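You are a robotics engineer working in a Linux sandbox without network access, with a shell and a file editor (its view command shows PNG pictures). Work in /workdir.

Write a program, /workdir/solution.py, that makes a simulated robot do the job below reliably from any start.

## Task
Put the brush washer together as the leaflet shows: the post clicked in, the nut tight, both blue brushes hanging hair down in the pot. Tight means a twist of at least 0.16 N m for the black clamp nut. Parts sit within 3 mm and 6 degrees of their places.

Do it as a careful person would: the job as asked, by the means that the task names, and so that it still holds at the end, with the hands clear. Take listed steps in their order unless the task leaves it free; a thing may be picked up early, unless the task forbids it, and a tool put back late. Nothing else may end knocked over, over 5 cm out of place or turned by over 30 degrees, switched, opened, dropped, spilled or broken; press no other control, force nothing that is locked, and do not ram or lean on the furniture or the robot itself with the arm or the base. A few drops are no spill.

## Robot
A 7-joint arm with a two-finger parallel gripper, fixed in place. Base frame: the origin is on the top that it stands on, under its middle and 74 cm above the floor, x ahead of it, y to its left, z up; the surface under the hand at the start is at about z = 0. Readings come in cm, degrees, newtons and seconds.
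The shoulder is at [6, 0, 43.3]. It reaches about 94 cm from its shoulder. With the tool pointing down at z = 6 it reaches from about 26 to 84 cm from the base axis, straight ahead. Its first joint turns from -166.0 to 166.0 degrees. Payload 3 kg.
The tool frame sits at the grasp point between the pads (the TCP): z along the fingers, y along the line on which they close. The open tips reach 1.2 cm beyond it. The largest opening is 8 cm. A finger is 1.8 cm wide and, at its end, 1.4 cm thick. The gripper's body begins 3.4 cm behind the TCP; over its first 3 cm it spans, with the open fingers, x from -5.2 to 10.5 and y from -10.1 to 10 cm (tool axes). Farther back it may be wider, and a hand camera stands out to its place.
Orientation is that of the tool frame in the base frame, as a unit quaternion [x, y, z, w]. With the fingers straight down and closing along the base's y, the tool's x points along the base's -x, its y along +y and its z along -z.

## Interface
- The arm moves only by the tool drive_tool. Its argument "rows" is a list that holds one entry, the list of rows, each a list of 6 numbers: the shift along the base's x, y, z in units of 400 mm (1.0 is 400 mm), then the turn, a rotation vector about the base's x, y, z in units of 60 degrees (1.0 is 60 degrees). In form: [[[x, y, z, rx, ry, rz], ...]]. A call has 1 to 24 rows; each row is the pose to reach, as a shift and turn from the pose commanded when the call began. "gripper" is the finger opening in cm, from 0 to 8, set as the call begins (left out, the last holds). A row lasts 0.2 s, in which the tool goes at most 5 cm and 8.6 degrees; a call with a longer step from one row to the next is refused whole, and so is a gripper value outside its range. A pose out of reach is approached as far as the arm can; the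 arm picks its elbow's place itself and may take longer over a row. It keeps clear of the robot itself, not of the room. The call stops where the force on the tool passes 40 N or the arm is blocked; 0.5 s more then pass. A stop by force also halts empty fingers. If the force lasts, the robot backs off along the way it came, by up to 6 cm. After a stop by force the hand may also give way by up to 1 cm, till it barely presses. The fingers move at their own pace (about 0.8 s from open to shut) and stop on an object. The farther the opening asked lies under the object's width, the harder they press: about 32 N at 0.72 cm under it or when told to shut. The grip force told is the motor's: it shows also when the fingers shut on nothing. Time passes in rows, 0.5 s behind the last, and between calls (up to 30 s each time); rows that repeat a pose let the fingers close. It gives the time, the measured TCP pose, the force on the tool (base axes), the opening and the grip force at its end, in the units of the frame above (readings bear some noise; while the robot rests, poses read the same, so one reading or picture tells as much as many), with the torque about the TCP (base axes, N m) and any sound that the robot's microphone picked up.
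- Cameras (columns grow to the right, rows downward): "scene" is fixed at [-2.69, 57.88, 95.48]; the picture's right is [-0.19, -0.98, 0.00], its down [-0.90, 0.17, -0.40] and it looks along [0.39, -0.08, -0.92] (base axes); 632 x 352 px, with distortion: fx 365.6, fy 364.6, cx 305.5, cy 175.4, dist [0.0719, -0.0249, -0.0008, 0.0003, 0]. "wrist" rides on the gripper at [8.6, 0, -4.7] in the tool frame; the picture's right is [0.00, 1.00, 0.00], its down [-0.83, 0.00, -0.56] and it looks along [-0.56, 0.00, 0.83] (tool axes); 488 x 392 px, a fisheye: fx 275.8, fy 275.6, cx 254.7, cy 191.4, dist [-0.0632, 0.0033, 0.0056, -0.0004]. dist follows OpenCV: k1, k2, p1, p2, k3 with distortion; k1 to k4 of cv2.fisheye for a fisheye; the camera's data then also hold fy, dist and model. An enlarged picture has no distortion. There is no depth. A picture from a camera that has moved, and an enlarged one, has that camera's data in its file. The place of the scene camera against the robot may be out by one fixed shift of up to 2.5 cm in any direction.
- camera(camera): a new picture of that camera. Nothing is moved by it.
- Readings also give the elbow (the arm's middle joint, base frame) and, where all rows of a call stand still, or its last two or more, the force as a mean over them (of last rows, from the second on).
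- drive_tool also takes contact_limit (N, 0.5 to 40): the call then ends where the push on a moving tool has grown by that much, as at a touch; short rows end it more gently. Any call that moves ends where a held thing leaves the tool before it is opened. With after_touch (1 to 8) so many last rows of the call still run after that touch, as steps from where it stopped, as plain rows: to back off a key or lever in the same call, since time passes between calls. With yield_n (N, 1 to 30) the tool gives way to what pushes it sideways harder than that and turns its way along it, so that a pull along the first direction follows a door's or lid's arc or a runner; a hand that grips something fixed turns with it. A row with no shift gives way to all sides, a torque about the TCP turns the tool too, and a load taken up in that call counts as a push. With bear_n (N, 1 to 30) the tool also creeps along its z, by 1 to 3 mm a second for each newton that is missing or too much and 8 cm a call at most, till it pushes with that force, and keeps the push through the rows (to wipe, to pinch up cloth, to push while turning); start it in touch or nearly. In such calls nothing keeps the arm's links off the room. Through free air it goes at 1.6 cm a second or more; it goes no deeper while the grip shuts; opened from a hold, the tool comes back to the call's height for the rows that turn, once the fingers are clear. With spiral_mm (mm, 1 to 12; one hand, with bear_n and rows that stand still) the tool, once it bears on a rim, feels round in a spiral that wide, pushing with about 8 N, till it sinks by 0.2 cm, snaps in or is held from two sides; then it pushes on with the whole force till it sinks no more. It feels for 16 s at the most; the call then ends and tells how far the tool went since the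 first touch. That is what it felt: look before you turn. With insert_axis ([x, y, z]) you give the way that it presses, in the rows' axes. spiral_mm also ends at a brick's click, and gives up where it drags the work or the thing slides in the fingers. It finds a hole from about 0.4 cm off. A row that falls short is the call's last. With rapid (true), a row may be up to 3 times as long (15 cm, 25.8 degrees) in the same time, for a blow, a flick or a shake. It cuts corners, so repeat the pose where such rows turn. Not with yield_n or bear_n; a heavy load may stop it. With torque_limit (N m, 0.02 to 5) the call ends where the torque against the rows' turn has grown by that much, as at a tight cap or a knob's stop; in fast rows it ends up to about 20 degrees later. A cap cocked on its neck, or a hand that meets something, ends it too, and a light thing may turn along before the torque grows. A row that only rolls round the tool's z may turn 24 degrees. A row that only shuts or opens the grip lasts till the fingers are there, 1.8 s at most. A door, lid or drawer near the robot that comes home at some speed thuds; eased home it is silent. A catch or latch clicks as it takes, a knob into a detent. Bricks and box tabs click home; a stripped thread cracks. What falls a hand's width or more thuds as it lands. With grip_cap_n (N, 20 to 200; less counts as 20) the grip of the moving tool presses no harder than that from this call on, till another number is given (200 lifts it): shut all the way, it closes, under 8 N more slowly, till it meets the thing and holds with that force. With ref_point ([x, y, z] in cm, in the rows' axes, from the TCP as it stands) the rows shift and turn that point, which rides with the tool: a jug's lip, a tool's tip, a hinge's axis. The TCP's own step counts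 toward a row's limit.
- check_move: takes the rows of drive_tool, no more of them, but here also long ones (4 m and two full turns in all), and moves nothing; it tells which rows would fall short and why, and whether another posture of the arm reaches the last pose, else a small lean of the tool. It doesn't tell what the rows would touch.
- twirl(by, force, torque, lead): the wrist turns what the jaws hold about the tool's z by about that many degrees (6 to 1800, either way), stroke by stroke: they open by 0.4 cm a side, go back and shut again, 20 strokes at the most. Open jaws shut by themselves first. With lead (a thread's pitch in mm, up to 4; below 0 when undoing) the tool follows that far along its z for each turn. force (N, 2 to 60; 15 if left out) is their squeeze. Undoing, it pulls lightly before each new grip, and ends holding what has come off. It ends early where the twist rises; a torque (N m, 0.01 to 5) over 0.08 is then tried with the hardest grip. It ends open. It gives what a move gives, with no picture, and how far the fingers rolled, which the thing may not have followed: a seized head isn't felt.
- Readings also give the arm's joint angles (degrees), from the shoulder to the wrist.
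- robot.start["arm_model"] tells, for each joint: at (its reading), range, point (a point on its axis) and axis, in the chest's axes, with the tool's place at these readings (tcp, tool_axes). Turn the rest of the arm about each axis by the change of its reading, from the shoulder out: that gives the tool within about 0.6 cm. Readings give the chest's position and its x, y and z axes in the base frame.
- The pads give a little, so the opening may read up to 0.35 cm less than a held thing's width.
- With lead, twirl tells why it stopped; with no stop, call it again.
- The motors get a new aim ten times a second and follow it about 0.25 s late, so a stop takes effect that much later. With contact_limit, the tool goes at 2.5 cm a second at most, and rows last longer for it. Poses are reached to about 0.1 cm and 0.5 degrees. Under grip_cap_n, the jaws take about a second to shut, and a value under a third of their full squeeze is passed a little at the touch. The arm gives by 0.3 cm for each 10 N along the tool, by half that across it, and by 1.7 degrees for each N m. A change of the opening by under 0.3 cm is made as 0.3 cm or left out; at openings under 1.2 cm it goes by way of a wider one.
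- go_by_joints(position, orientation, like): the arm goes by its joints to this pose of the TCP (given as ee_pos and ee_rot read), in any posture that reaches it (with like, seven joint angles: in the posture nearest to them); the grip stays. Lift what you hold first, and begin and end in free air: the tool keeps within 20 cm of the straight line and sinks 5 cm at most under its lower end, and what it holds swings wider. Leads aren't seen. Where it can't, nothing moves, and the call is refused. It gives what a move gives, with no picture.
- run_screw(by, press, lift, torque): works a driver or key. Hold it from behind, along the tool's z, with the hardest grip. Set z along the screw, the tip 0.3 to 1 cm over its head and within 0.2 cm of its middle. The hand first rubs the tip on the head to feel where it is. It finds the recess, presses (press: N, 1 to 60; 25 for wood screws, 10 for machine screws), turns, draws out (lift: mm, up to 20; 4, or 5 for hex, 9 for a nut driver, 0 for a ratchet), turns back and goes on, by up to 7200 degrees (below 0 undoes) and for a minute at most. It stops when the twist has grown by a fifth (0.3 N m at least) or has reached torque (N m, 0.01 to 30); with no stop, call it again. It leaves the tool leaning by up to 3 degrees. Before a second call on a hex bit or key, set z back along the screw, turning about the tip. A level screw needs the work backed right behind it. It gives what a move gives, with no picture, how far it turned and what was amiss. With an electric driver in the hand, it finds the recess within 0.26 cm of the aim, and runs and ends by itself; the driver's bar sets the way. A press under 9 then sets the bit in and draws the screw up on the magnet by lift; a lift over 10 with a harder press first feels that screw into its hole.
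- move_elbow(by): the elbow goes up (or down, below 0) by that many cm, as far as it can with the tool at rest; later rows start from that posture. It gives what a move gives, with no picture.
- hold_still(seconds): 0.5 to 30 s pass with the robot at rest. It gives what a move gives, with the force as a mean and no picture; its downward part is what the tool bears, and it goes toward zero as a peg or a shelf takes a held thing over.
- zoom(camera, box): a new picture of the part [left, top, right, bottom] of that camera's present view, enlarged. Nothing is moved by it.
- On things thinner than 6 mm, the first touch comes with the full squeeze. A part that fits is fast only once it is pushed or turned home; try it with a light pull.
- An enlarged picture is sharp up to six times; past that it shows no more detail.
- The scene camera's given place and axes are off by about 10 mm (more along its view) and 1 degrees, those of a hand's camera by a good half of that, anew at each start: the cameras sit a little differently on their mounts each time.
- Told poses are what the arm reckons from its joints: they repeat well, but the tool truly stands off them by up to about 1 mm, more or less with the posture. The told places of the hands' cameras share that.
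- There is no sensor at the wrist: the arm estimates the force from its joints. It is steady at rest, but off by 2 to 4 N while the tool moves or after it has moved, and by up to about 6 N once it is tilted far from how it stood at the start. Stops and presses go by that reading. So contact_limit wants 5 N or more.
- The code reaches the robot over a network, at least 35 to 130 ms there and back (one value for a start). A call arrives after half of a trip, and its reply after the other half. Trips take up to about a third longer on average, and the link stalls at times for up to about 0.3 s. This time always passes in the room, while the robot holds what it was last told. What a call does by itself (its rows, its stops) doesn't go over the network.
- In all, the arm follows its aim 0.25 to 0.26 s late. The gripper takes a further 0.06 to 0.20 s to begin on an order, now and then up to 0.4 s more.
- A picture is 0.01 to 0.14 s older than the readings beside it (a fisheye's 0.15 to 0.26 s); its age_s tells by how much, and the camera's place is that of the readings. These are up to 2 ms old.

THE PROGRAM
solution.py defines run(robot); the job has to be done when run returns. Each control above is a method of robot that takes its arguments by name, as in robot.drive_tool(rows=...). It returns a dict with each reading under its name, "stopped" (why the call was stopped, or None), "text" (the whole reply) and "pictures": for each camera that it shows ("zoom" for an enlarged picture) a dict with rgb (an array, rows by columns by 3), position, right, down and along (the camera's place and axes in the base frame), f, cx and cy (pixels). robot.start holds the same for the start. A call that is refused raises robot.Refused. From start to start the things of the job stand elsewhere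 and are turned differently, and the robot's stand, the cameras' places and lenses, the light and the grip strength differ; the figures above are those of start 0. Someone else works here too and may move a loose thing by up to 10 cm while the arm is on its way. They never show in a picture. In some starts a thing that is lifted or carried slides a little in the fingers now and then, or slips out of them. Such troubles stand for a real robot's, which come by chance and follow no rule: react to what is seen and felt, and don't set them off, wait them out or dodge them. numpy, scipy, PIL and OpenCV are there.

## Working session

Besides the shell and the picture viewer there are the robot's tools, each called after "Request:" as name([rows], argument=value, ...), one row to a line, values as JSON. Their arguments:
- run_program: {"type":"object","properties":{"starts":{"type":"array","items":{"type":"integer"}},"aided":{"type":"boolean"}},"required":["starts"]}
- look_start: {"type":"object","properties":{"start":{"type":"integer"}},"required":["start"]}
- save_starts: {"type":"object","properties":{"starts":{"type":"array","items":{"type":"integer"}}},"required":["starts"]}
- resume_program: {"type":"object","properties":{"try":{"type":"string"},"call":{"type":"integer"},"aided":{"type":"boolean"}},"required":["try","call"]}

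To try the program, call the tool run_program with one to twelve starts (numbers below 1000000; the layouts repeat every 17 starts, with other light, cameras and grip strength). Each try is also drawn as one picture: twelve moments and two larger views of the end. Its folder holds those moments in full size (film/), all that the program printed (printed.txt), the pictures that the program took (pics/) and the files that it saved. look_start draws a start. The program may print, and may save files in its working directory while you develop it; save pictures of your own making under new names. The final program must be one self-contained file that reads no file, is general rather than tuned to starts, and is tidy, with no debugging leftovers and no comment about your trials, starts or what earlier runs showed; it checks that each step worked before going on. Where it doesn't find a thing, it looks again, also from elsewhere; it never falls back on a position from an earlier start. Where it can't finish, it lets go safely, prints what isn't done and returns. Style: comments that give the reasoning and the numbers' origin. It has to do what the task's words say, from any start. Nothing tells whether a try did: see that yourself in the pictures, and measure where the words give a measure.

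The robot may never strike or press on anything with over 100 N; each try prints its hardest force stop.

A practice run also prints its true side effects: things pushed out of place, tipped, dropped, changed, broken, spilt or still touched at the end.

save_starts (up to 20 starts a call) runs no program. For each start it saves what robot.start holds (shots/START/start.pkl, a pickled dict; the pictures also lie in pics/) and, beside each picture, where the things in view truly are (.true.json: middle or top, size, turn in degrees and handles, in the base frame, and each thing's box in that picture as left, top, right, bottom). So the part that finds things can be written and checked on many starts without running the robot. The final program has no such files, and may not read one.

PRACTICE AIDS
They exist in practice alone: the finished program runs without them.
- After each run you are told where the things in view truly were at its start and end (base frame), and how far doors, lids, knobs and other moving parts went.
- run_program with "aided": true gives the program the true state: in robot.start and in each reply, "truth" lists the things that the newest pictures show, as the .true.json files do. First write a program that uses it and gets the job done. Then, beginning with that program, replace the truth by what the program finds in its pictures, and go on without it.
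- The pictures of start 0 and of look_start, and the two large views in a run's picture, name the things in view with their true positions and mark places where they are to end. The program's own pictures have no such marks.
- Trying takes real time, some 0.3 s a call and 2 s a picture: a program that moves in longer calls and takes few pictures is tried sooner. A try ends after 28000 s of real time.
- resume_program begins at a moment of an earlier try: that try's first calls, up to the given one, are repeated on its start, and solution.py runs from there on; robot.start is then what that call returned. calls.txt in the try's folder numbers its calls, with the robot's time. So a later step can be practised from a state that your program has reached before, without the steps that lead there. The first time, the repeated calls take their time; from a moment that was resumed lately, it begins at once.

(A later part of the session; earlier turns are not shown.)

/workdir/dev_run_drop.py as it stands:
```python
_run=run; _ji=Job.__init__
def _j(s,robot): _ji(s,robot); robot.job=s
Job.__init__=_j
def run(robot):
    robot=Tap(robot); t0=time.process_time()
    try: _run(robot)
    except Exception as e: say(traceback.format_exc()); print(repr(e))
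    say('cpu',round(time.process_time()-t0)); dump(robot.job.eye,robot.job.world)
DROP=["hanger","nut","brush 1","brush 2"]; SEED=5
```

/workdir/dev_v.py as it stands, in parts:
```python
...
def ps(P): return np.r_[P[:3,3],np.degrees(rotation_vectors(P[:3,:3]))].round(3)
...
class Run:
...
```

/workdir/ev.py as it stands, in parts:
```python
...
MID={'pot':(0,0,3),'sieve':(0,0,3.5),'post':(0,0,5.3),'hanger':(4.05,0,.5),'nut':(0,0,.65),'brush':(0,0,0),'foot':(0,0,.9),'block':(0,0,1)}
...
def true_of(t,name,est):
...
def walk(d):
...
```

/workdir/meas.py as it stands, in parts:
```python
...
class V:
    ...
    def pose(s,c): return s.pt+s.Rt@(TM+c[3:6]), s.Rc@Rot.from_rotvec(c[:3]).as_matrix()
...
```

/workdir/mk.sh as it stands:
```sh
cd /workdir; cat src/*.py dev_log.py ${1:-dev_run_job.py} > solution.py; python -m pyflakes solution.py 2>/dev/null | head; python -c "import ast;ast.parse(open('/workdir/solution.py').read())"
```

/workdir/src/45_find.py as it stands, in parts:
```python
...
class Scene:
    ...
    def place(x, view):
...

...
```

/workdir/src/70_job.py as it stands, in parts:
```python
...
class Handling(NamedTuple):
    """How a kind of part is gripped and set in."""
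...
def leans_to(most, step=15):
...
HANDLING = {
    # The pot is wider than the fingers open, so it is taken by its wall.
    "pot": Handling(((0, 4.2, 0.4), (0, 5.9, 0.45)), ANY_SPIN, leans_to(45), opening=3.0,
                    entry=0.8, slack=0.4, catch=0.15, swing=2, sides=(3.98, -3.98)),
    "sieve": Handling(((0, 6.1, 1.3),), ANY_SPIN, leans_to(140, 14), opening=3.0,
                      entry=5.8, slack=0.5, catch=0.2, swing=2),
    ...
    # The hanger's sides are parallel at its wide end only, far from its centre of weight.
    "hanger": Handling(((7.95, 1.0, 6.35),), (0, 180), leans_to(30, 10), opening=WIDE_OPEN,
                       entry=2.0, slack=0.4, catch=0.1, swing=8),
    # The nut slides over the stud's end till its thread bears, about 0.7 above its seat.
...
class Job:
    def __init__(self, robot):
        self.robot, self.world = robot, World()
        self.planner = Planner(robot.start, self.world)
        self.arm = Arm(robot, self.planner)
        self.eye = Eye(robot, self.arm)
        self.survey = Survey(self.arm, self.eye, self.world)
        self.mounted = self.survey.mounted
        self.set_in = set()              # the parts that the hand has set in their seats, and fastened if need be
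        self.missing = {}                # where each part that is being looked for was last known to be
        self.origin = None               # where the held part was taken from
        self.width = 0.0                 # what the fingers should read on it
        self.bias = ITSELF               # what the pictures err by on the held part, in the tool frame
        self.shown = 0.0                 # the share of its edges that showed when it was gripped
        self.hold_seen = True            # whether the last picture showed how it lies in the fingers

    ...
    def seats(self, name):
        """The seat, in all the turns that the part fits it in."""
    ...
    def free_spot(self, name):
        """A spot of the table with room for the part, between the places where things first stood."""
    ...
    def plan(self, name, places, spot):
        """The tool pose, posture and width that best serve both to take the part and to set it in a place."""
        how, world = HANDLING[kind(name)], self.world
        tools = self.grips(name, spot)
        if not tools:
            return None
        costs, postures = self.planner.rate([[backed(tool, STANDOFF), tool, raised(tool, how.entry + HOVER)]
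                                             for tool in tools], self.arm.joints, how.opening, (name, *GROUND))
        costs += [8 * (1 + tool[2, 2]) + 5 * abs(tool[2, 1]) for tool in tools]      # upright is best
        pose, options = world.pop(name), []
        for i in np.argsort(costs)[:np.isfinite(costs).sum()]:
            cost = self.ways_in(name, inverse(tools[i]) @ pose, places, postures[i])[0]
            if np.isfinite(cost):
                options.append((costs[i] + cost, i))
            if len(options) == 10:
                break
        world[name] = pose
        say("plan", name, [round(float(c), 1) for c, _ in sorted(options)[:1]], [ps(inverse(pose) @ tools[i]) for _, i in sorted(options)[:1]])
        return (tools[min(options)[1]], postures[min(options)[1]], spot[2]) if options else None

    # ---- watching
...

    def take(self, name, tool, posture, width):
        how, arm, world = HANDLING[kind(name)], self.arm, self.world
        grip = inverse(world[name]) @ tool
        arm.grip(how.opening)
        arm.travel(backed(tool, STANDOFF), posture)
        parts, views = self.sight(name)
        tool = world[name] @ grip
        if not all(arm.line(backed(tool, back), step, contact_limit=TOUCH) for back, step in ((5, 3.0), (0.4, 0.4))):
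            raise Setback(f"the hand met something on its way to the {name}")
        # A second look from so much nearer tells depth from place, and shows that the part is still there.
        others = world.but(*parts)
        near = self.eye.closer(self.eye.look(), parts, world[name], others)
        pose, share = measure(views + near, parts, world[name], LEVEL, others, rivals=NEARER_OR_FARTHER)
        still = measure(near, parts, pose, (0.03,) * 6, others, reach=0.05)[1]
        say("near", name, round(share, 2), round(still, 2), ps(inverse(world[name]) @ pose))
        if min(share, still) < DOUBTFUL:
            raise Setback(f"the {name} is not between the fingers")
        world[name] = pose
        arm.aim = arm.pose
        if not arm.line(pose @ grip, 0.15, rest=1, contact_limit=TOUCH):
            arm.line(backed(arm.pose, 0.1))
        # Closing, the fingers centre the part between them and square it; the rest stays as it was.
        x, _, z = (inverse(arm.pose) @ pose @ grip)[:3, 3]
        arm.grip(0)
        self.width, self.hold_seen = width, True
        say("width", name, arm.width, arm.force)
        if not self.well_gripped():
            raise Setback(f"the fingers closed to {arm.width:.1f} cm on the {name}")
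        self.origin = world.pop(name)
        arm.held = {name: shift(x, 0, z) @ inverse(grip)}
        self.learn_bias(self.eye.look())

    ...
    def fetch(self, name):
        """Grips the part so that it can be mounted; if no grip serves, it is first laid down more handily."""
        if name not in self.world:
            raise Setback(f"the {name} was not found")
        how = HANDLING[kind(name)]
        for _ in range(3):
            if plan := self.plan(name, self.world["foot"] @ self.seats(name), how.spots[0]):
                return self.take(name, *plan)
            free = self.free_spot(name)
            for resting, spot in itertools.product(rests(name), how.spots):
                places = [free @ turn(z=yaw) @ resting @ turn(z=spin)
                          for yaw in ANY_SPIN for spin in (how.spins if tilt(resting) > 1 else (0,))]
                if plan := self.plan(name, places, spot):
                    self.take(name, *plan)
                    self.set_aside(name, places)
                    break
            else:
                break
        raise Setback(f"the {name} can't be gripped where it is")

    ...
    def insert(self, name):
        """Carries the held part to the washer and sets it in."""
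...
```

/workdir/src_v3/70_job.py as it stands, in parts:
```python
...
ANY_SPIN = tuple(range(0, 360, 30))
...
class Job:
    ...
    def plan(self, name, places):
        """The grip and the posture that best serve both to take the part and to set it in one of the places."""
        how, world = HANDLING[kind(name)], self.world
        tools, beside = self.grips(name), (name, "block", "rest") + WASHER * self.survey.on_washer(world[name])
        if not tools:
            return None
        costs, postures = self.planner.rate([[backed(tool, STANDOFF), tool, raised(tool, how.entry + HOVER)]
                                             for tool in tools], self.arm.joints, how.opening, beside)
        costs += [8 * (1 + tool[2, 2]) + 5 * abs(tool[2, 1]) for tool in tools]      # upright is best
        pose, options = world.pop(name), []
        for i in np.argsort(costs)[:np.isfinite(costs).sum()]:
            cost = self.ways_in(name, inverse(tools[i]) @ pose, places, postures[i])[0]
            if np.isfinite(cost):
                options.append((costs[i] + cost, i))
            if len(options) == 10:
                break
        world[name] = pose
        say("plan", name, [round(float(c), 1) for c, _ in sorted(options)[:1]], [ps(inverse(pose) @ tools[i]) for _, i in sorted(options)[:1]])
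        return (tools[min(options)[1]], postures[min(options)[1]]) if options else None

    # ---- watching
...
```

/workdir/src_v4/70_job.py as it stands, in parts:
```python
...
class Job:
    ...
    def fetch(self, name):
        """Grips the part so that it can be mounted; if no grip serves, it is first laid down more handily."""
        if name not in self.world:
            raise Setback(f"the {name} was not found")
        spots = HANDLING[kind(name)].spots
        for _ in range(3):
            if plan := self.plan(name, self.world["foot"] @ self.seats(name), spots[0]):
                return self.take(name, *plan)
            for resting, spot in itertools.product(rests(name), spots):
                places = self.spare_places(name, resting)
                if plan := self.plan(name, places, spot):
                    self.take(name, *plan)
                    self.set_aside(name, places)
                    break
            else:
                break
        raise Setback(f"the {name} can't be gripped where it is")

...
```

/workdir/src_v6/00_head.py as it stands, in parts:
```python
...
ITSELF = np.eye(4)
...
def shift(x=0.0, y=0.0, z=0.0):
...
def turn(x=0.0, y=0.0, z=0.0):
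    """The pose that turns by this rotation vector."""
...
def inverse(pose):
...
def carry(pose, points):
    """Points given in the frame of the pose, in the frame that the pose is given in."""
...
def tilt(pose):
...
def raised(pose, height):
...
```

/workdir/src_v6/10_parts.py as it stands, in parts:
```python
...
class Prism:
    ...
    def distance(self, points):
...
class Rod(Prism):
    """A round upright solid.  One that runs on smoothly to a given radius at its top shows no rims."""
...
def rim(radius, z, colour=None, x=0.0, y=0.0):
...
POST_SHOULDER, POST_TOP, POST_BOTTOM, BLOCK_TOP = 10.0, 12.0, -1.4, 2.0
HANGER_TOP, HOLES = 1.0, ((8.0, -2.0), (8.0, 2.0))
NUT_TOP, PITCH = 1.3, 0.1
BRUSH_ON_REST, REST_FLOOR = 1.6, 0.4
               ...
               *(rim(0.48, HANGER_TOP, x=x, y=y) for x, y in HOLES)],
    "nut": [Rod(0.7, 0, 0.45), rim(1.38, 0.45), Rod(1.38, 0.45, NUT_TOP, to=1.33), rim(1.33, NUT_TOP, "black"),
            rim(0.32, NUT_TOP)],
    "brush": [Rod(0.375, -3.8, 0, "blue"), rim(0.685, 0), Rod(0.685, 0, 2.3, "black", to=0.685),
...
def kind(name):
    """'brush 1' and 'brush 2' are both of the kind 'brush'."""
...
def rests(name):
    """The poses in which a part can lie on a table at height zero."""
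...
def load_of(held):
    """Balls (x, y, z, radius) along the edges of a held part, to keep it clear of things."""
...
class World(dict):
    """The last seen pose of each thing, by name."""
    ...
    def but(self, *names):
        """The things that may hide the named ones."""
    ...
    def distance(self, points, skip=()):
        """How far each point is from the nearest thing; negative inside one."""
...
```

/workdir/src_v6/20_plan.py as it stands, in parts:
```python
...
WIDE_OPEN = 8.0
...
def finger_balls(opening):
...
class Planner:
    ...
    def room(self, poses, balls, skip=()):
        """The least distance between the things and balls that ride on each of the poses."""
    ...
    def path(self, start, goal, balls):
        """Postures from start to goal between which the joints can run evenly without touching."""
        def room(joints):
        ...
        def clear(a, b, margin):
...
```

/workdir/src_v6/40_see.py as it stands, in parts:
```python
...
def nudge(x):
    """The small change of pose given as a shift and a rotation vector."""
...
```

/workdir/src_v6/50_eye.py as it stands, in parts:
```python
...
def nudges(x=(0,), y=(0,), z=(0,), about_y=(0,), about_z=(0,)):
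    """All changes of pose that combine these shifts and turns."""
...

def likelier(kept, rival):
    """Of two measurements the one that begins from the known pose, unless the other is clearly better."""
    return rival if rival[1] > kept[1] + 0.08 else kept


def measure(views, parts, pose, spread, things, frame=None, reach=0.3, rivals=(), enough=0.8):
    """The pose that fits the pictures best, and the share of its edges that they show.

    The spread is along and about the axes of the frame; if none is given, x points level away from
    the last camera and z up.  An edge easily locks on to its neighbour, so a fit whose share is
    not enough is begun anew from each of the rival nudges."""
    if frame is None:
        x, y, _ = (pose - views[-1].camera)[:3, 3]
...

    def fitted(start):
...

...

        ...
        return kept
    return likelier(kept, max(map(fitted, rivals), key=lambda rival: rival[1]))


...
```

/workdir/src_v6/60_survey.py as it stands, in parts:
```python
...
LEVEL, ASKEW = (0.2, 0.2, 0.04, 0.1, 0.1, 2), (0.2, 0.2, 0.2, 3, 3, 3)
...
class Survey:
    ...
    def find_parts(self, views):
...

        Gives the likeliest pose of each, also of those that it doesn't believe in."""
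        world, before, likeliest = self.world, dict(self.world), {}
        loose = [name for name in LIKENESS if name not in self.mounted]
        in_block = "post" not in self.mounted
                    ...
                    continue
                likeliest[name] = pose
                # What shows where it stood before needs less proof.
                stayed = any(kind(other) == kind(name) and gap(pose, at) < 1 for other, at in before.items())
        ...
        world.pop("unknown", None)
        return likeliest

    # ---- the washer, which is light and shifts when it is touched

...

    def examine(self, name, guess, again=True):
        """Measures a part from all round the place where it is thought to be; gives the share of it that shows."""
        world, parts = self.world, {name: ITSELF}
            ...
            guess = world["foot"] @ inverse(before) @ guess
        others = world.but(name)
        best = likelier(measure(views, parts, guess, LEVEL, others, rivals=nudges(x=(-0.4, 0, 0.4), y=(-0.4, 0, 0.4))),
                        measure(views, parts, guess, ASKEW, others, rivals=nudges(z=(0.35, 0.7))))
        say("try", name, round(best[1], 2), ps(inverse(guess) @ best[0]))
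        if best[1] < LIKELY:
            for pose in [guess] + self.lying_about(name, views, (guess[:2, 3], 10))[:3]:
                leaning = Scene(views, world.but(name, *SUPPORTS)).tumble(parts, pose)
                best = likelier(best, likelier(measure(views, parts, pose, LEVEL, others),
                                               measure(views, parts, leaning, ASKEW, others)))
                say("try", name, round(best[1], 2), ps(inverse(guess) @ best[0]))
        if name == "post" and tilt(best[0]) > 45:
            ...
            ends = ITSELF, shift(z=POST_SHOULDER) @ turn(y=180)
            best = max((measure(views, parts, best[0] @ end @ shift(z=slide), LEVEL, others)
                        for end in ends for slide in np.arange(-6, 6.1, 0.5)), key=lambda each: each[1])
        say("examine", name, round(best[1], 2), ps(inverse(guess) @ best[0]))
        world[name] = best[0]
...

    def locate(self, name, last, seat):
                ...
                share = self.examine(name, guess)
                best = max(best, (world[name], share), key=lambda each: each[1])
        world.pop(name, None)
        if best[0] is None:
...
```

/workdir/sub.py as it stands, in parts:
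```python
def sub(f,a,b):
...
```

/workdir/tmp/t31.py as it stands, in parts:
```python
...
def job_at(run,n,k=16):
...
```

```bash
cd /workdir; cat > tmp/t60.py <<'E'
import sys; sys.path.insert(0,'.')
from ev import *
FLIP=shift(z=1.75)@turn(y=180)
for r in sys.argv[1:]:
    R=Run(r); d=R.__dict__; last=None; k=0; tt=None
    for e,n,v,P,t,(w,h) in walk(d):
        if t and true_of(t,'nut',0): tt=true_of(t,'nut',0)
        if e[0]=='measure' and 'nut' in e[2]: last=e
        if e[0]=='say' and e[1].startswith('examine nut') and k<9:
            k+=1
            views=[R.V[i] for i in last[1]]; pose=w['nut']
            ms=[m for m in R.log if m[0]=='measure' and m[1]==last[1] and 'nut' in m[2]]
            sh=float(e[1].split()[2]); m=min(ms,key=lambda m:abs(m[8][1]-sh)); pose=m[8][0]
            W=World(); W.update(w); W.table=R.table
            o=''
            for p in (pose,pose@FLIP):
                q,s=measure(views,{'nut':ITSELF},p,LEVEL,last[5])
                pts=load_of({'nut':q})[:,:3]
                o+=' | %.2f tilt %3d low %.2f err %.2f'%(s,tilt(q),W.distance(pts,('nut',)).min(),np.linalg.norm(carry(q,MID['nut'])-tt['centre']))
            print(r[-3:],n,'%.2f'%sh,pose[:3,3].round(1),o,'true',tt['tilt'],tt['centre'])
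E
python tmp/t60.py 028_start303 028_start304 028_start305 028_start307 028_start300 028_start301 028_start306 | cut -c1-170
```

```text
303 342 0.56 [ 69.9 -31.8   1.3]  | 0.59 tilt 179 low 0.09 err 0.06 | 0.42 tilt   0 low -0.32 err 0.43 true 180 [69.9, -31.8, 0.7]
303 471 0.62 [ 64.1 -14.6   1.3]  | 0.63 tilt 179 low 0.14 err 0.04 | 0.44 tilt   0 low -0.32 err 0.42 true 180 [64.1, -14.6, 0.7]
303 599 0.57 [ 64.1 -14.5   1.3]  | 0.62 tilt 179 low 0.13 err 0.08 | 0.46 tilt   0 low -0.34 err 0.44 true 180 [64.1, -14.6, 0.7]
303 727 0.60 [ 64.1 -14.5   1.3]  | 0.63 tilt 179 low 0.13 err 0.11 | 0.46 tilt   0 low -0.34 err 0.45 true 180 [64.2, -14.6, 0.7]
303 855 0.60 [ 64.1 -14.5   1.3]  | 0.62 tilt 179 low 0.13 err 0.11 | 0.45 tilt   0 low -0.34 err 0.45 true 180 [64.2, -14.6, 0.7]
303 983 0.60 [ 64.1 -14.5   1.4]  | 0.66 tilt 179 low 0.15 err 0.05 | 0.45 tilt   0 low -0.31 err 0.41 true 180 [64.1, -14.5, 0.7]
303 1111 0.58 [ 64.1 -14.5   1.4]  | 0.64 tilt 179 low 0.15 err 0.07 | 0.44 tilt   0 low -0.31 err 0.41 true 180 [64.1, -14.5, 0.7]
303 1239 0.59 [ 64.1 -14.5   1.3]  | 0.64 tilt 179 low 0.14 err 0.10 | 0.45 tilt   0 low -0.33 err 0.44 true 180 [64.1, -14.6, 0.7]
303 1367 0.60 [ 64.1 -14.6   1.3]  | 0.63 tilt 179 low 0.13 err 0.06 | 0.45 tilt   0 low -0.34 err 0.44 true 180 [64.1, -14.6, 0.7]
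304 371 0.57 [58.5 12.1 -0.2]  | 0.60 tilt   5 low -0.27 err 0.32 | 0.64 tilt 174 low 0.07 err 0.11 true 180 [58.4, 12.2, 0.7]
304 466 0.64 [49.9 10.9 12.7]  | 0.63 tilt   0 low -0.34 err 0.30 | 0.61 tilt 179 low 0.03 err 0.13 true 173 [49.8, 10.9, 13.6]
304 544 0.57 [49.8 10.9 12.7]  | 0.56 tilt   0 low -0.32 err 0.28 | 0.54 tilt 179 low 0.04 err 0.14 true 173 [49.8, 10.9, 13.6]
304 622 0.61 [49.8 10.9 12.7]  | 0.60 tilt   0 low -0.33 err 0.29 | 0.56 tilt 179 low 0.03 err 0.12 true 173 [49.8, 10.9, 13.6]
304 700 0.61 [49.8 10.8 12.7]  | 0.61 tilt   0 low -0.32 err 0.30 | 0.58 tilt 179 low 0.03 err 0.15 true 173 [49.7, 10.9, 13.6]
304 778 0.58 [49.7 10.8 12.7]  | 0.60 tilt   0 low -0.32 err 0.30 | 0.59 tilt 179 low 0.04 err 0.15 true 173 [49.7, 10.9, 13.6]
304 856 0.60 [49.8 10.8 12.7]  | 0.60 tilt   0 low -0.32 err 0.31 | 0.59 tilt 179 low 0.03 err 0.14 true 173 [49.7, 10.9, 13.6]
304 933 0.62 [49.8 10.8 12.7]  | 0.61 tilt   0 low -0.33 err 0.31 | 0.59 tilt 179 low 0.02 err 0.14 true 173 [49.7, 10.9, 13.6]
304 1012 0.56 [49.7 10.8 12.7]  | 0.59 tilt   0 low -0.32 err 0.28 | 0.57 tilt 179 low 0.05 err 0.14 true 173 [49.7, 10.8, 13.6]
305 353 0.50 [65.   7.6  1.3]  | 0.55 tilt  90 low 0.17 err 0.37 | 0.63 tilt  89 low 0.14 err 0.05 true 90 [64.5, 8.5, 1.3]
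305 366 0.62 [58.1 23.6  6.9]  | 0.66 tilt   0 low -0.02 err 17.61 | 0.61 tilt 179 low 0.43 err 17.75 true 90 [64.5, 8.5, 1.3]
305 378 0.44 [58.1 23.8  9.4]  | 0.47 tilt  37 low -0.03 err 18.56 | 0.45 tilt 142 low -0.06 err 18.69 true 90 [64.5, 8.5, 1.3]
305 390 0.60 [59.9 23.6  5.9]  | 0.59 tilt  88 low -0.77 err 16.82 | 0.61 tilt  91 low -1.21 err 17.04 true 90 [64.5, 8.5, 1.3]
305 402 0.36 [59.3 23.7  5.9]  | 0.37 tilt  88 low -1.39 err 17.07 | 0.49 tilt  91 low -1.63 err 17.30 true 90 [64.5, 8.5, 1.3]
305 495 0.60 [58.4 24.3  8.2]  | 0.58 tilt 179 low -0.00 err 9.91 | 0.46 tilt   0 low -0.45 err 10.15 true 173 [56.2, 16.7, 13.6]
305 507 0.43 [58.4 24.3  8.2]  | 0.42 tilt 179 low 0.02 err 9.90 | 0.41 tilt   0 low -0.44 err 10.18 true 173 [56.2, 16.7, 13.6]
305 520 0.66 [59.5 23.2  7.5]  | 0.67 tilt  87 low -0.72 err 9.43 | 0.70 tilt  92 low -0.67 err 9.38 true 173 [56.2, 16.7, 13.6]
305 532 0.58 [42.6 10.6  2.7]  | 0.58 tilt  33 low 2.42 err 18.53 | 0.51 tilt 146 low 2.45 err 18.48 true 173 [56.2, 16.7, 13.6]
307 497 0.49 [29.2 65.8 -0.2]  | 0.51 tilt   3 low -0.26 err 0.30 | 0.61 tilt 176 low 0.08 err 0.10 true 180 [29.3, 65.8, 0.7]
307 511 0.48 [22.9 54.   8.3]  | 0.51 tilt  90 low 0.04 err 16.05 | 0.48 tilt  89 low 0.04 err 16.40 true 180 [29.3, 65.8, 0.7]
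307 523 0.63 [29.4 66.2 -0.3]  | 0.61 tilt  26 low -0.61 err 0.47 | 0.50 tilt 153 low -0.47 err 0.06 true 180 [29.3, 65.8, 0.7]
307 556 0.52 [29.2 65.8 -0.2]  | 0.53 tilt   4 low -0.27 err 0.31 | 0.58 tilt 175 low 0.06 err 0.12 true 180 [29.3, 65.8, 0.7]
307 570 0.60 [23.  53.7  9.4]  | 0.55 tilt  93 low 0.65 err 16.61 | 0.57 tilt  86 low 0.68 err 16.98 true 180 [29.3, 65.8, 0.7]
307 582 0.59 [29.7 66.5  0.2]  | 0.59 tilt  62 low -0.74 err 0.33 | 0.64 tilt 117 low -0.74 err 0.17 true 180 [29.3, 65.8, 0.7]
307 615 0.53 [29.3 65.8 -0.2]  | 0.51 tilt   5 low -0.27 err 0.28 | 0.56 tilt 174 low 0.06 err 0.11 true 180 [29.3, 65.8, 0.7]
307 629 0.47 [29.3 64.9  1.7]  | 0.48 tilt 146 low -0.05 err 0.69 | 0.52 tilt  33 low -0.06 err 0.30 true 180 [29.3, 65.8, 0.7]
307 643 0.59 [29.3 65.8  1.4]  | 0.59 tilt 177 low 0.06 err 0.08 | 0.43 tilt   3 low -0.35 err 0.40 true 180 [29.3, 65.8, 0.7]
300 361 0.62 [70.6 32.3  0.1]  | 0.68 tilt   0 low 0.11 err 0.15 | 0.46 tilt 179 low 0.47 err 0.42 true 0 [70.5, 32.4, 0.7]
300 542 0.67 [51.3 12.4 12.9]  | 0.69 tilt   0 low 0.12 err 0.11 | 0.42 tilt 179 low 0.41 err 0.42 true 0 [51.2, 12.4, 13.5]
301 359 0.63 [42.8 11.3  0. ]  | 0.68 tilt   0 low 0.06 err 0.07 | 0.43 tilt 179 low 0.42 err 0.36 true 0 [42.8, 11.4, 0.7]
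301 414 0.65 [53.2 23.1 12.9]  | 0.65 tilt   3 low 0.03 err 0.12 | 0.46 tilt 176 low 0.40 err 0.44 true 0 [53.1, 23.2, 13.5]
306 352 0.69 [34.  54.6  0.1]  | 0.73 tilt   0 low 0.13 err 0.04 | 0.45 tilt 179 low 0.49 err 0.40 true 0 [34.0, 54.6, 0.7]
306 406 0.74 [19.7 46.8 12.9]  | 0.74 tilt   0 low 0.11 err 0.05 | 0.47 tilt 179 low 0.44 err 0.40 true 0 [19.7, 46.8, 13.5]
```

```bash
cd /workdir; python - <<'E'
from sub import sub
sub('60_survey.py','''        others = world.but(name)
        best = likelier(measure(views, parts, guess, LEVEL, others, rivals=nudges(x=(-0.4, 0, 0.4), y=(-0.4, 0, 0.4))),
                        measure(views, parts, guess, ASKEW, others, rivals=nudges(z=(0.35, 0.7))))
''','''        others = world.but(name)

        def measured(pose, spread, rivals=()):
            found = measure(views, parts, pose, spread, others, rivals=rivals)
            return self.which_way_up(views, found[0]) if name == "nut" else found

        best = likelier(measured(guess, LEVEL, nudges(x=(-0.4, 0, 0.4), y=(-0.4, 0, 0.4))),
                        measured(guess, ASKEW, nudges(z=(0.35, 0.7))))
''')
sub('60_survey.py','''                best = likelier(best, likelier(measure(views, parts, pose, LEVEL, others),
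                                               measure(views, parts, leaning, ASKEW, others)))
''','''                best = likelier(best, likelier(measured(pose, LEVEL), measured(leaning, ASKEW)))
''')
sub('60_survey.py','''            best = max((measure(views, parts, best[0] @ end @ shift(z=slide), LEVEL, others)
                        for end in ends for slide in np.arange(-6, 6.1, 0.5)), key=lambda each: each[1])
''','''            best = likeliest(measured(best[0] @ end @ shift(z=slide), LEVEL)
                             for end in ends for slide in np.arange(-6, 6.1, 0.5))
''')
sub('60_survey.py','''    def examine(self, name, guess, again=True):
''','''    def which_way_up(self, views, nut):
        """The nut's head fits nearly as well upside down, but the nut then floats or sinks into its support."""
        def measured(pose):
            pose, share = measure(views, {"nut": ITSELF}, pose, LEVEL, self.world.but("nut"))
            # It measures up to 0.2 above what it truly lies on.
            above = self.world.distance(load_of({"nut": pose})[:, :3], ("nut", "pot", "sieve")).min()
            return pose, share - 0.5 * max(-above, 0, above - 0.2)

        return likeliest(measured(nut @ way) for way in (ITSELF, shift(z=NUT_BOSS + NUT_TOP) @ turn(y=180)))

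    def examine(self, name, guess, again=True):
''')
sub('60_survey.py','''                best = max(best, (world[name], share), key=lambda each: each[1])
''','''                best = likeliest([best, (world[name], share)])
''')
sub('50_eye.py','''def likelier(kept, rival):
''','''def likeliest(measurements):
    return max(measurements, key=lambda measurement: measurement[1])


def likelier(kept, rival):
''')
sub('50_eye.py','''likelier(kept, max(map(fitted, rivals), key=lambda rival: rival[1]))''','''likelier(kept, likeliest(map(fitted, rivals)))''')
sub('60_survey.py','''        world, before, likeliest = self.world, dict(self.world), {}
''','''        world, before, guesses = self.world, dict(self.world), {}
''')
sub('60_survey.py','''                likeliest[name] = pose
''','''                guesses[name] = pose
''')
sub('60_survey.py','''        return likeliest

''','''        return guesses

''')
sub('10_parts.py','NUT_TOP, PITCH = 1.3, 0.1','NUT_BOSS, NUT_TOP, PITCH = 0.45, 1.3, 0.1')
sub('10_parts.py','''    "nut": [Rod(0.7, 0, 0.45), rim(1.38, 0.45), Rod(1.38, 0.45, NUT_TOP, to=1.33), rim(1.33, NUT_TOP, "black"),
            rim(0.32, NUT_TOP)],''','''    "nut": [Rod(0.7, 0, NUT_BOSS), rim(1.38, NUT_BOSS), Rod(1.38, NUT_BOSS, NUT_TOP, to=1.33),
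            rim(1.33, NUT_TOP, "black"), rim(0.32, NUT_TOP)],''')
sub('70_job.py','''            free = self.free_spot(name)
''','''            # Only on something raised can the hand lean far enough to turn the flat nut over.
            on_block = name == "nut" and "block" in self.world
            free = raised(self.world["block"], BLOCK_TOP) if on_block else self.free_spot(name)
''')
E
python ev.py 028_start300 560-760 | cut -c1-150 | head -40; python ev.py 028_start302 0-400 DROP examine setback plan == | tail -8 | cut -c1-150
```

```text
# 028_start300 table -0.02
561 v203 sight brush 1 0.9 [0.01 0.06 -0.03 0.07 -0.16 0.0] 
566 v205 near brush 1 0.88 0.85 [0.0 0.07 0.04 -0.0 -0.0 0.0] 
568 v205 width brush 1 1.27 [-0.18  0.34  0.82]  H(0.12 -0.02 -0.16) t90
571 v207 bias 0.81 [0.04 -0.0 0.0 0.0 0.31 0.01]  H(0.11 -0.02 -0.16) t90
575 v209 hold brush 1 0.81 0.8 1.27 [-0.0 0.0 0.01 0.0 0.12 0.01]  H(0.10 -0.06 -0.24) t90
575 v209 vantage -6.2 [ 7.  0. -7.] 56.0  H(0.10 -0.06 -0.24) t90
575 v209 DROP brush 1  H(0.10 -0.06 -0.24) t90
578 v209 setback the brush 1 slipped out of the fingers 
578 v209 == brush 1 1 
597 v214 foot 0.77 [0.0 0.02 -0.0 -0.0 0.0 -0.31]  F(0.01 0.03 -0.01)
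611 v220 try brush 1 0.81 [-0.01 0.07 -0.04 -0.0 -0.17 -0.0] 
611 v220 examine brush 1 0.81 [-0.01 0.07 -0.04 -0.0 -0.17 -0.0] 
611 v220 plan brush 1 [3.9] [[-0.0 0.27 1.6 80.18 -80.18 61.52]] 
617 v222 sight brush 1 0.91 [0.02 0.04 0.03 0.06 -0.02 0.0] 
619 v222 setback the hand met something on its way to the brush 1 
619 v222 == brush 1 2 
639 v227 foot 0.79 [-0.01 0.01 -0.02 -0.0 0.0 0.05]  F(-0.00 0.02 0.04)
653 v233 try brush 1 0.82 [0.01 -0.03 -0.02 -0.02 -0.0 0.0] 
653 v233 examine brush 1 0.82 [0.01 -0.03 -0.02 -0.02 -0.0 0.0] 
653 v233 plan brush 1 [4.0] [[-0.0 0.26 1.6 80.18 -80.18 61.52]] 
659 v235 sight brush 1 0.91 [0.02 0.02 0.04 0.03 -0.01 0.0] 
661 v235 setback the hand met something on its way to the brush 1 
661 v235 == brush 1 3 
681 v240 foot 0.78 [0.0 -0.01 -0.02 -0.0 -0.0 -0.01]  F(0.01 0.03 0.03)
695 v246 try brush 1 0.8 [-0.01 -0.01 -0.07 -0.02 -0.08 0.0] 
695 v246 examine brush 1 0.8 [-0.01 -0.01 -0.07 -0.02 -0.08 0.0] 
695 v246 plan brush 1 [4.0] [[-0.0 0.25 1.6 80.18 -80.18 61.52]] 
701 v248 sight brush 1 0.91 [0.01 0.02 0.05 0.03 -0.01 0.0] 
703 v248 setback the hand met something on its way to the brush 1 
703 v248 == brush 1 4 
723 v253 foot 0.79 [0.01 -0.01 -0.01 -0.0 -0.0 -0.11]  F(0.02 0.04 -0.08)
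737 v259 try brush 1 0.84 [0.02 -0.04 -0.05 -0.04 -0.0 0.0] 
737 v259 examine brush 1 0.84 [0.02 -0.04 -0.05 -0.04 -0.0 0.0] 
737 v259 plan brush 1 [4.0] [[0.0 0.26 1.6 80.18 -80.18 61.52]] 
743 v261 sight brush 1 0.92 [-0.0 0.04 0.03 0.05 -0.02 0.0] 
745 v261 setback the hand met something on its way to the brush 1 
745 v261 == brush 1 5 
361 v130 plan hanger [] [] 
361 v130 setback the hanger can't be gripped where it is 
361 v130 == hanger 4 
392 v141 examine hanger 0.87 [0.01 -0.01 -0.02 0.01 0.05 0.02] 
392 v141 plan hanger [] [] 
392 v141 plan hanger [] [] 
392 v141 setback the hanger can't be gripped where it is 
392 v141 == hanger 5 
```

```bash
cd /workdir; python vv.py 028_start300 1.0 3 215 217 221 ; cat > tmp/t61.py <<'E'
import sys; sys.path.insert(0,'tmp')
from t31 import *
J,R=job_at('028_start300',611)
w=J.world
print(ps(inverse(w['rest'])@w['brush 1']), ps(inverse(w['rest'])@w['brush 2']), (inverse(w['rest'])@w['brush 1'])[:3,2])
t=w['brush 1']@nudge([0,.27,1.6,80.18,-80.18,61.52])
print(J.planner.room(t[None],finger_balls(3),('brush 1','table')))
print([ (e[1],e[4]['stopped'],e[4]['ee_pos'],e[4]['wrist_force']) for e in R.log if e[0]=='call' and e[1] in(618,619)], t[:3,3])
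# room of the normal grips against the rest
import glob
for r in sorted(glob.glob('runs/02[67]_*')):
    R=Run(r[5:]); o=''
    for e in R.log:
        if e[0]=='call' and 'ee_pos' in e[4]: n=e[1]; P=shift(*e[4]['ee_pos']); P[:3,:3]=Rotation.from_quat(e[4]['ee_rot']).as_matrix()
        if e[0]=='say' and e[1].startswith('width brush'):
            w=[w for m,w,h in R.state if m==n][0]; W=World(); W.clear(); W['rest']=w['rest']; nm=e[1][6:13]
            b=finger_balls(3); o+=' %.2f'%(W.distance(carry(P,b[:,:3]),('table',))-b[:,3]).min()+str(ps(inverse(w['rest'])@w[nm])[:3].round(1))
    print(r,o)
E
python tmp/t61.py
```

```text
[-1.884 -0.187  1.6   87.878 22.848 22.848] [ 2.479  0.751  1.6   89.996  1.016  1.016] [ 0.487 -0.873  0.   ]
[-0.18]
[(618, None, [49.51, -13.17, 6.74], [-0.1, 0.0, 2.3]), (619, "stopped in row 12: the force on the tool changed by as much as was asked; the commanded pose now lies on the row's line, as far along as the tool got", [49.32, -12.18, 3.03], [-0.8, 0.6, 2.7])] [ 49.32  -11.902   1.852]
runs/026_start200  0.33[-2.4  0.6  1.7] 0.31[2.4 0.6 1.7]
runs/026_start201  0.18[2.4 0.8 1.7] 0.20[-2.4  0.8  1.7]
runs/026_start202  0.28[-2.4  1.   1.7] 0.07[2.3 1.1 1.7]
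runs/026_start203  0.28[-2.5  0.7  1.7] 35.07[-3.7 43.8  0.9] -0.05[2.3 0.7 1.7]
runs/026_start204  0.28[-2.4  0.6  1.6] 0.20[2.4 0.7 1.7]
runs/026_start205  0.20[-2.4  0.7  1.7] 0.27[2.3 0.7 1.7]
runs/026_start206  0.32[-2.4  0.7  1.7] 0.34[2.4 0.7 1.7]
runs/026_start207  0.34[-2.4  0.7  1.7] 0.24[2.4 0.6 1.7]
runs/027_start208  0.31[-2.5  0.7  1.7] 0.29[2.3 0.7 1.7]
runs/027_start209  0.20[2.3 0.6 1.7] 0.23[-2.5  0.6  1.7]
runs/027_start210  0.34[-2.4  0.7  1.7] 26.82[-31.3   3.1   0.8] -0.12[2.4 0.7 1.7]
runs/027_start211  -0.07[2.3 0.7 1.7] 0.32[-2.3  0.7  1.7]
runs/027_start212  0.21[2.5 0.7 1.7] 0.27[-2.3  0.7  1.7]
runs/027_start213  0.04[-2.6  0.6  1.7] 0.27[2.3 0.6 1.7]
runs/027_start214  0.25[2.4 0.6 1.7] 0.28[-2.4  0.6  1.7]
runs/027_start215  0.40[2.3 0.6 1.7] 0.34[-2.5  0.6  1.7]
runs/027_start216  0.04[2.4 0.8 1.7] 0.29[-2.3  0.6  1.7]
runs/027_start217  0.39[-2.5  0.7  1.8] 0.37[2.3 0.7 1.8]
runs/027_start222  0.18[-2.5  0.6  1.7] 0.29[2.4 0.6 1.7]
```

View /workdir/tmp/a.png

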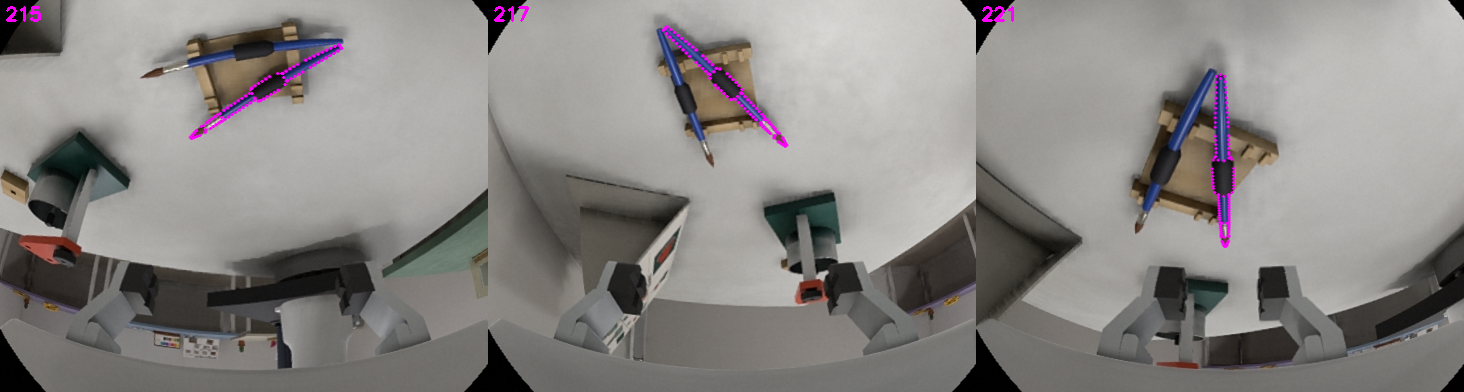

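```bash
cd /workdir; python - <<'E'
from sub import sub
sub('70_job.py','''    "hanger": Handling(((7.95, 1.0, 6.35),), (0, 180), leans_to(30, 10), opening=WIDE_OPEN,
                       entry=2.0, slack=0.4, catch=0.1, swing=8),''','''    "hanger": Handling(((7.95, 1.0, 6.35), (4.0, 1.0, 5.55), (0.2, 1.0, 3.7)), (0, 180), leans_to(30, 10),
                       opening=WIDE_OPEN, entry=2.0, slack=0.4, catch=0.1, swing=8),''')
sub('70_job.py','''        self.origin = None               # where the held part was taken from
''','''        self.failed = Counter()          # how often the hand has gone for each spot since its last good grip
        self.origin = None               # where the held part was taken from
''')
sub('70_job.py','''        """The tool pose, posture and width that best serve both to take the part and to set it in a place."""
''','''        """The tool pose and posture that best serve both to take the part and to set it in one of the places."""
''')
sub('70_job.py','''        return (tools[min(options)[1]], postures[min(options)[1]], spot[2]) if options else None
''','''        return (tools[min(options)[1]], postures[min(options)[1]]) if options else None
''')
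sub('70_job.py','''    def take(self, name, tool, posture, width):
''','''    def take(self, name, spot, tool, posture):
''')
sub('70_job.py','''        tool = world[name] @ grip
        if not all(''','''        tool = world[name] @ grip
        self.failed[spot] += 1
        if not all(''')
sub('70_job.py','''        self.width, self.hold_seen = width, True
''','''        self.width, self.hold_seen = spot[2], True
''')
sub('70_job.py','''        self.origin = world.pop(name)
''','''        self.failed.clear()
        self.origin = world.pop(name)
''')
sub('70_job.py','''            if plan := self.plan(name, self.world["foot"] @ self.seats(name), how.spots[0]):
                return self.take(name, *plan)
''','''            # A spot that has failed twice waits till the others have had their turn.
            spots = sorted(how.spots, key=lambda spot: self.failed[spot] // 2)
            if spots[0] == how.spots[0] and (plan := self.plan(name, self.world["foot"] @ self.seats(name), spots[0])):
                return self.take(name, spots[0], *plan)
''')
sub('70_job.py','''itertools.product(rests(name), how.spots):''','''itertools.product(rests(name), spots):''')
sub('70_job.py','''                    self.take(name, *plan)
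                    self.set_aside''','''                    self.take(name, spot, *plan)
                    self.set_aside''')
E
cat > tmp/t62.py <<'E'
import sys; sys.path.insert(0,'tmp')
from t31 import *
def opts(J,name):
    how=HANDLING[kind(name)]; t=time.time()
    print('direct',J.plan(name,J.world['foot']@J.seats(name),how.spots[0]) is not None)
    free=raised(J.world['block'],BLOCK_TOP) if name=='nut' else J.free_spot(name)
    for resting,spot in itertools.product(rests(name),how.spots):
        places=[free@turn(z=yaw)@resting@turn(z=spin) for yaw in ANY_SPIN for spin in (how.spins if tilt(resting)>1 else (0,))]
        p=J.plan(name,places,spot); print('  ',round(tilt(resting)),spot,p is not None and round(180-tilt(p[0])),round(time.time()-t))
import dev_v,builtins
g=Job.plan.__globals__; g['say']=lambda *a:None
J,R=job_at('028_start302',392); J.mounted.pop('hanger',None); print(ps(inverse(J.world['hanger'])@J.world['block'])); opts(J,'hanger')
for run,n in (('028_start303',342),('028_start304',371),('028_start307',643)):
    J,R=job_at(run,n); J.mounted.pop('nut',None); w=J.world
    w['nut']=shift(*w['nut'][:2,3],R.table)@rests('nut')[2]; print(run,w['nut'][:3,3],w['block'][:3,3]); opts(J,'nut')
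    w['nut']=raised(w['block'],BLOCK_TOP)@rests('nut')[2]; print('on block'); opts(J,'nut')
E
python tmp/t62.py
```

```text
[11.575  6.515 -0.073  0.025  0.072 79.042]
direct False
   0 (7.95, 1.0, 6.35) False 0
   0 (4.0, 1.0, 5.55) 0 1
   0 (0.2, 1.0, 3.7) 0 1
028_start303 [ 69.697 -31.596   1.249] [49.931 -9.163 -0.051]
direct False
   0 (0, 1.55, 2.7) False 0
   0 (0, 0.6, 2.7) False 1
   90 (0, 1.55, 2.7) False 1
   90 (0, 0.6, 2.7) False 2
   180 (0, 1.55, 2.7) False 2
   180 (0, 0.6, 2.7) 0 8
on block
direct False
   0 (0, 1.55, 2.7) False 0
   0 (0, 0.6, 2.7) False 1
   90 (0, 1.55, 2.7) False 1
   90 (0, 0.6, 2.7) 30 3
   180 (0, 1.55, 2.7) False 3
   180 (0, 0.6, 2.7) 0 10
028_start304 [58.456 12.242  1.246] [35.712 12.682 -0.054]
direct False
   0 (0, 1.55, 2.7) False 0
   0 (0, 0.6, 2.7) False 0
   90 (0, 1.55, 2.7) False 0
   90 (0, 0.6, 2.7) False 1
   180 (0, 1.55, 2.7) False 1
   180 (0, 0.6, 2.7) 15 4
on block
direct False
   0 (0, 1.55, 2.7) False 0
   0 (0, 0.6, 2.7) False 1
   90 (0, 1.55, 2.7) False 1
   90 (0, 0.6, 2.7) 30 2
   180 (0, 1.55, 2.7) False 2
   180 (0, 0.6, 2.7) 15 6
028_start307 [29.284 64.935  1.276] [23.154 68.105 -0.024]
direct False
   0 (0, 1.55, 2.7) False 0
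   0 (0, 0.6, 2.7) False 1
   90 (0, 1.55, 2.7) False 1
   90 (0, 0.6, 2.7) False 2
   180 (0, 1.55, 2.7) False 2
   180 (0, 0.6, 2.7) 0 8
on block
direct False
   0 (0, 1.55, 2.7) False 0
   0 (0, 0.6, 2.7) False 1
   90 (0, 1.55, 2.7) False 1
   90 (0, 0.6, 2.7) 30 3
   180 (0, 1.55, 2.7) False 3
   180 (0, 0.6, 2.7) 0 8
```

```bash
cd /workdir; sh mk.sh dev_run_drop.py; tail -1 solution.py
```

```text
DROP=["hanger","nut","brush 1","brush 2"]; SEED=5
```

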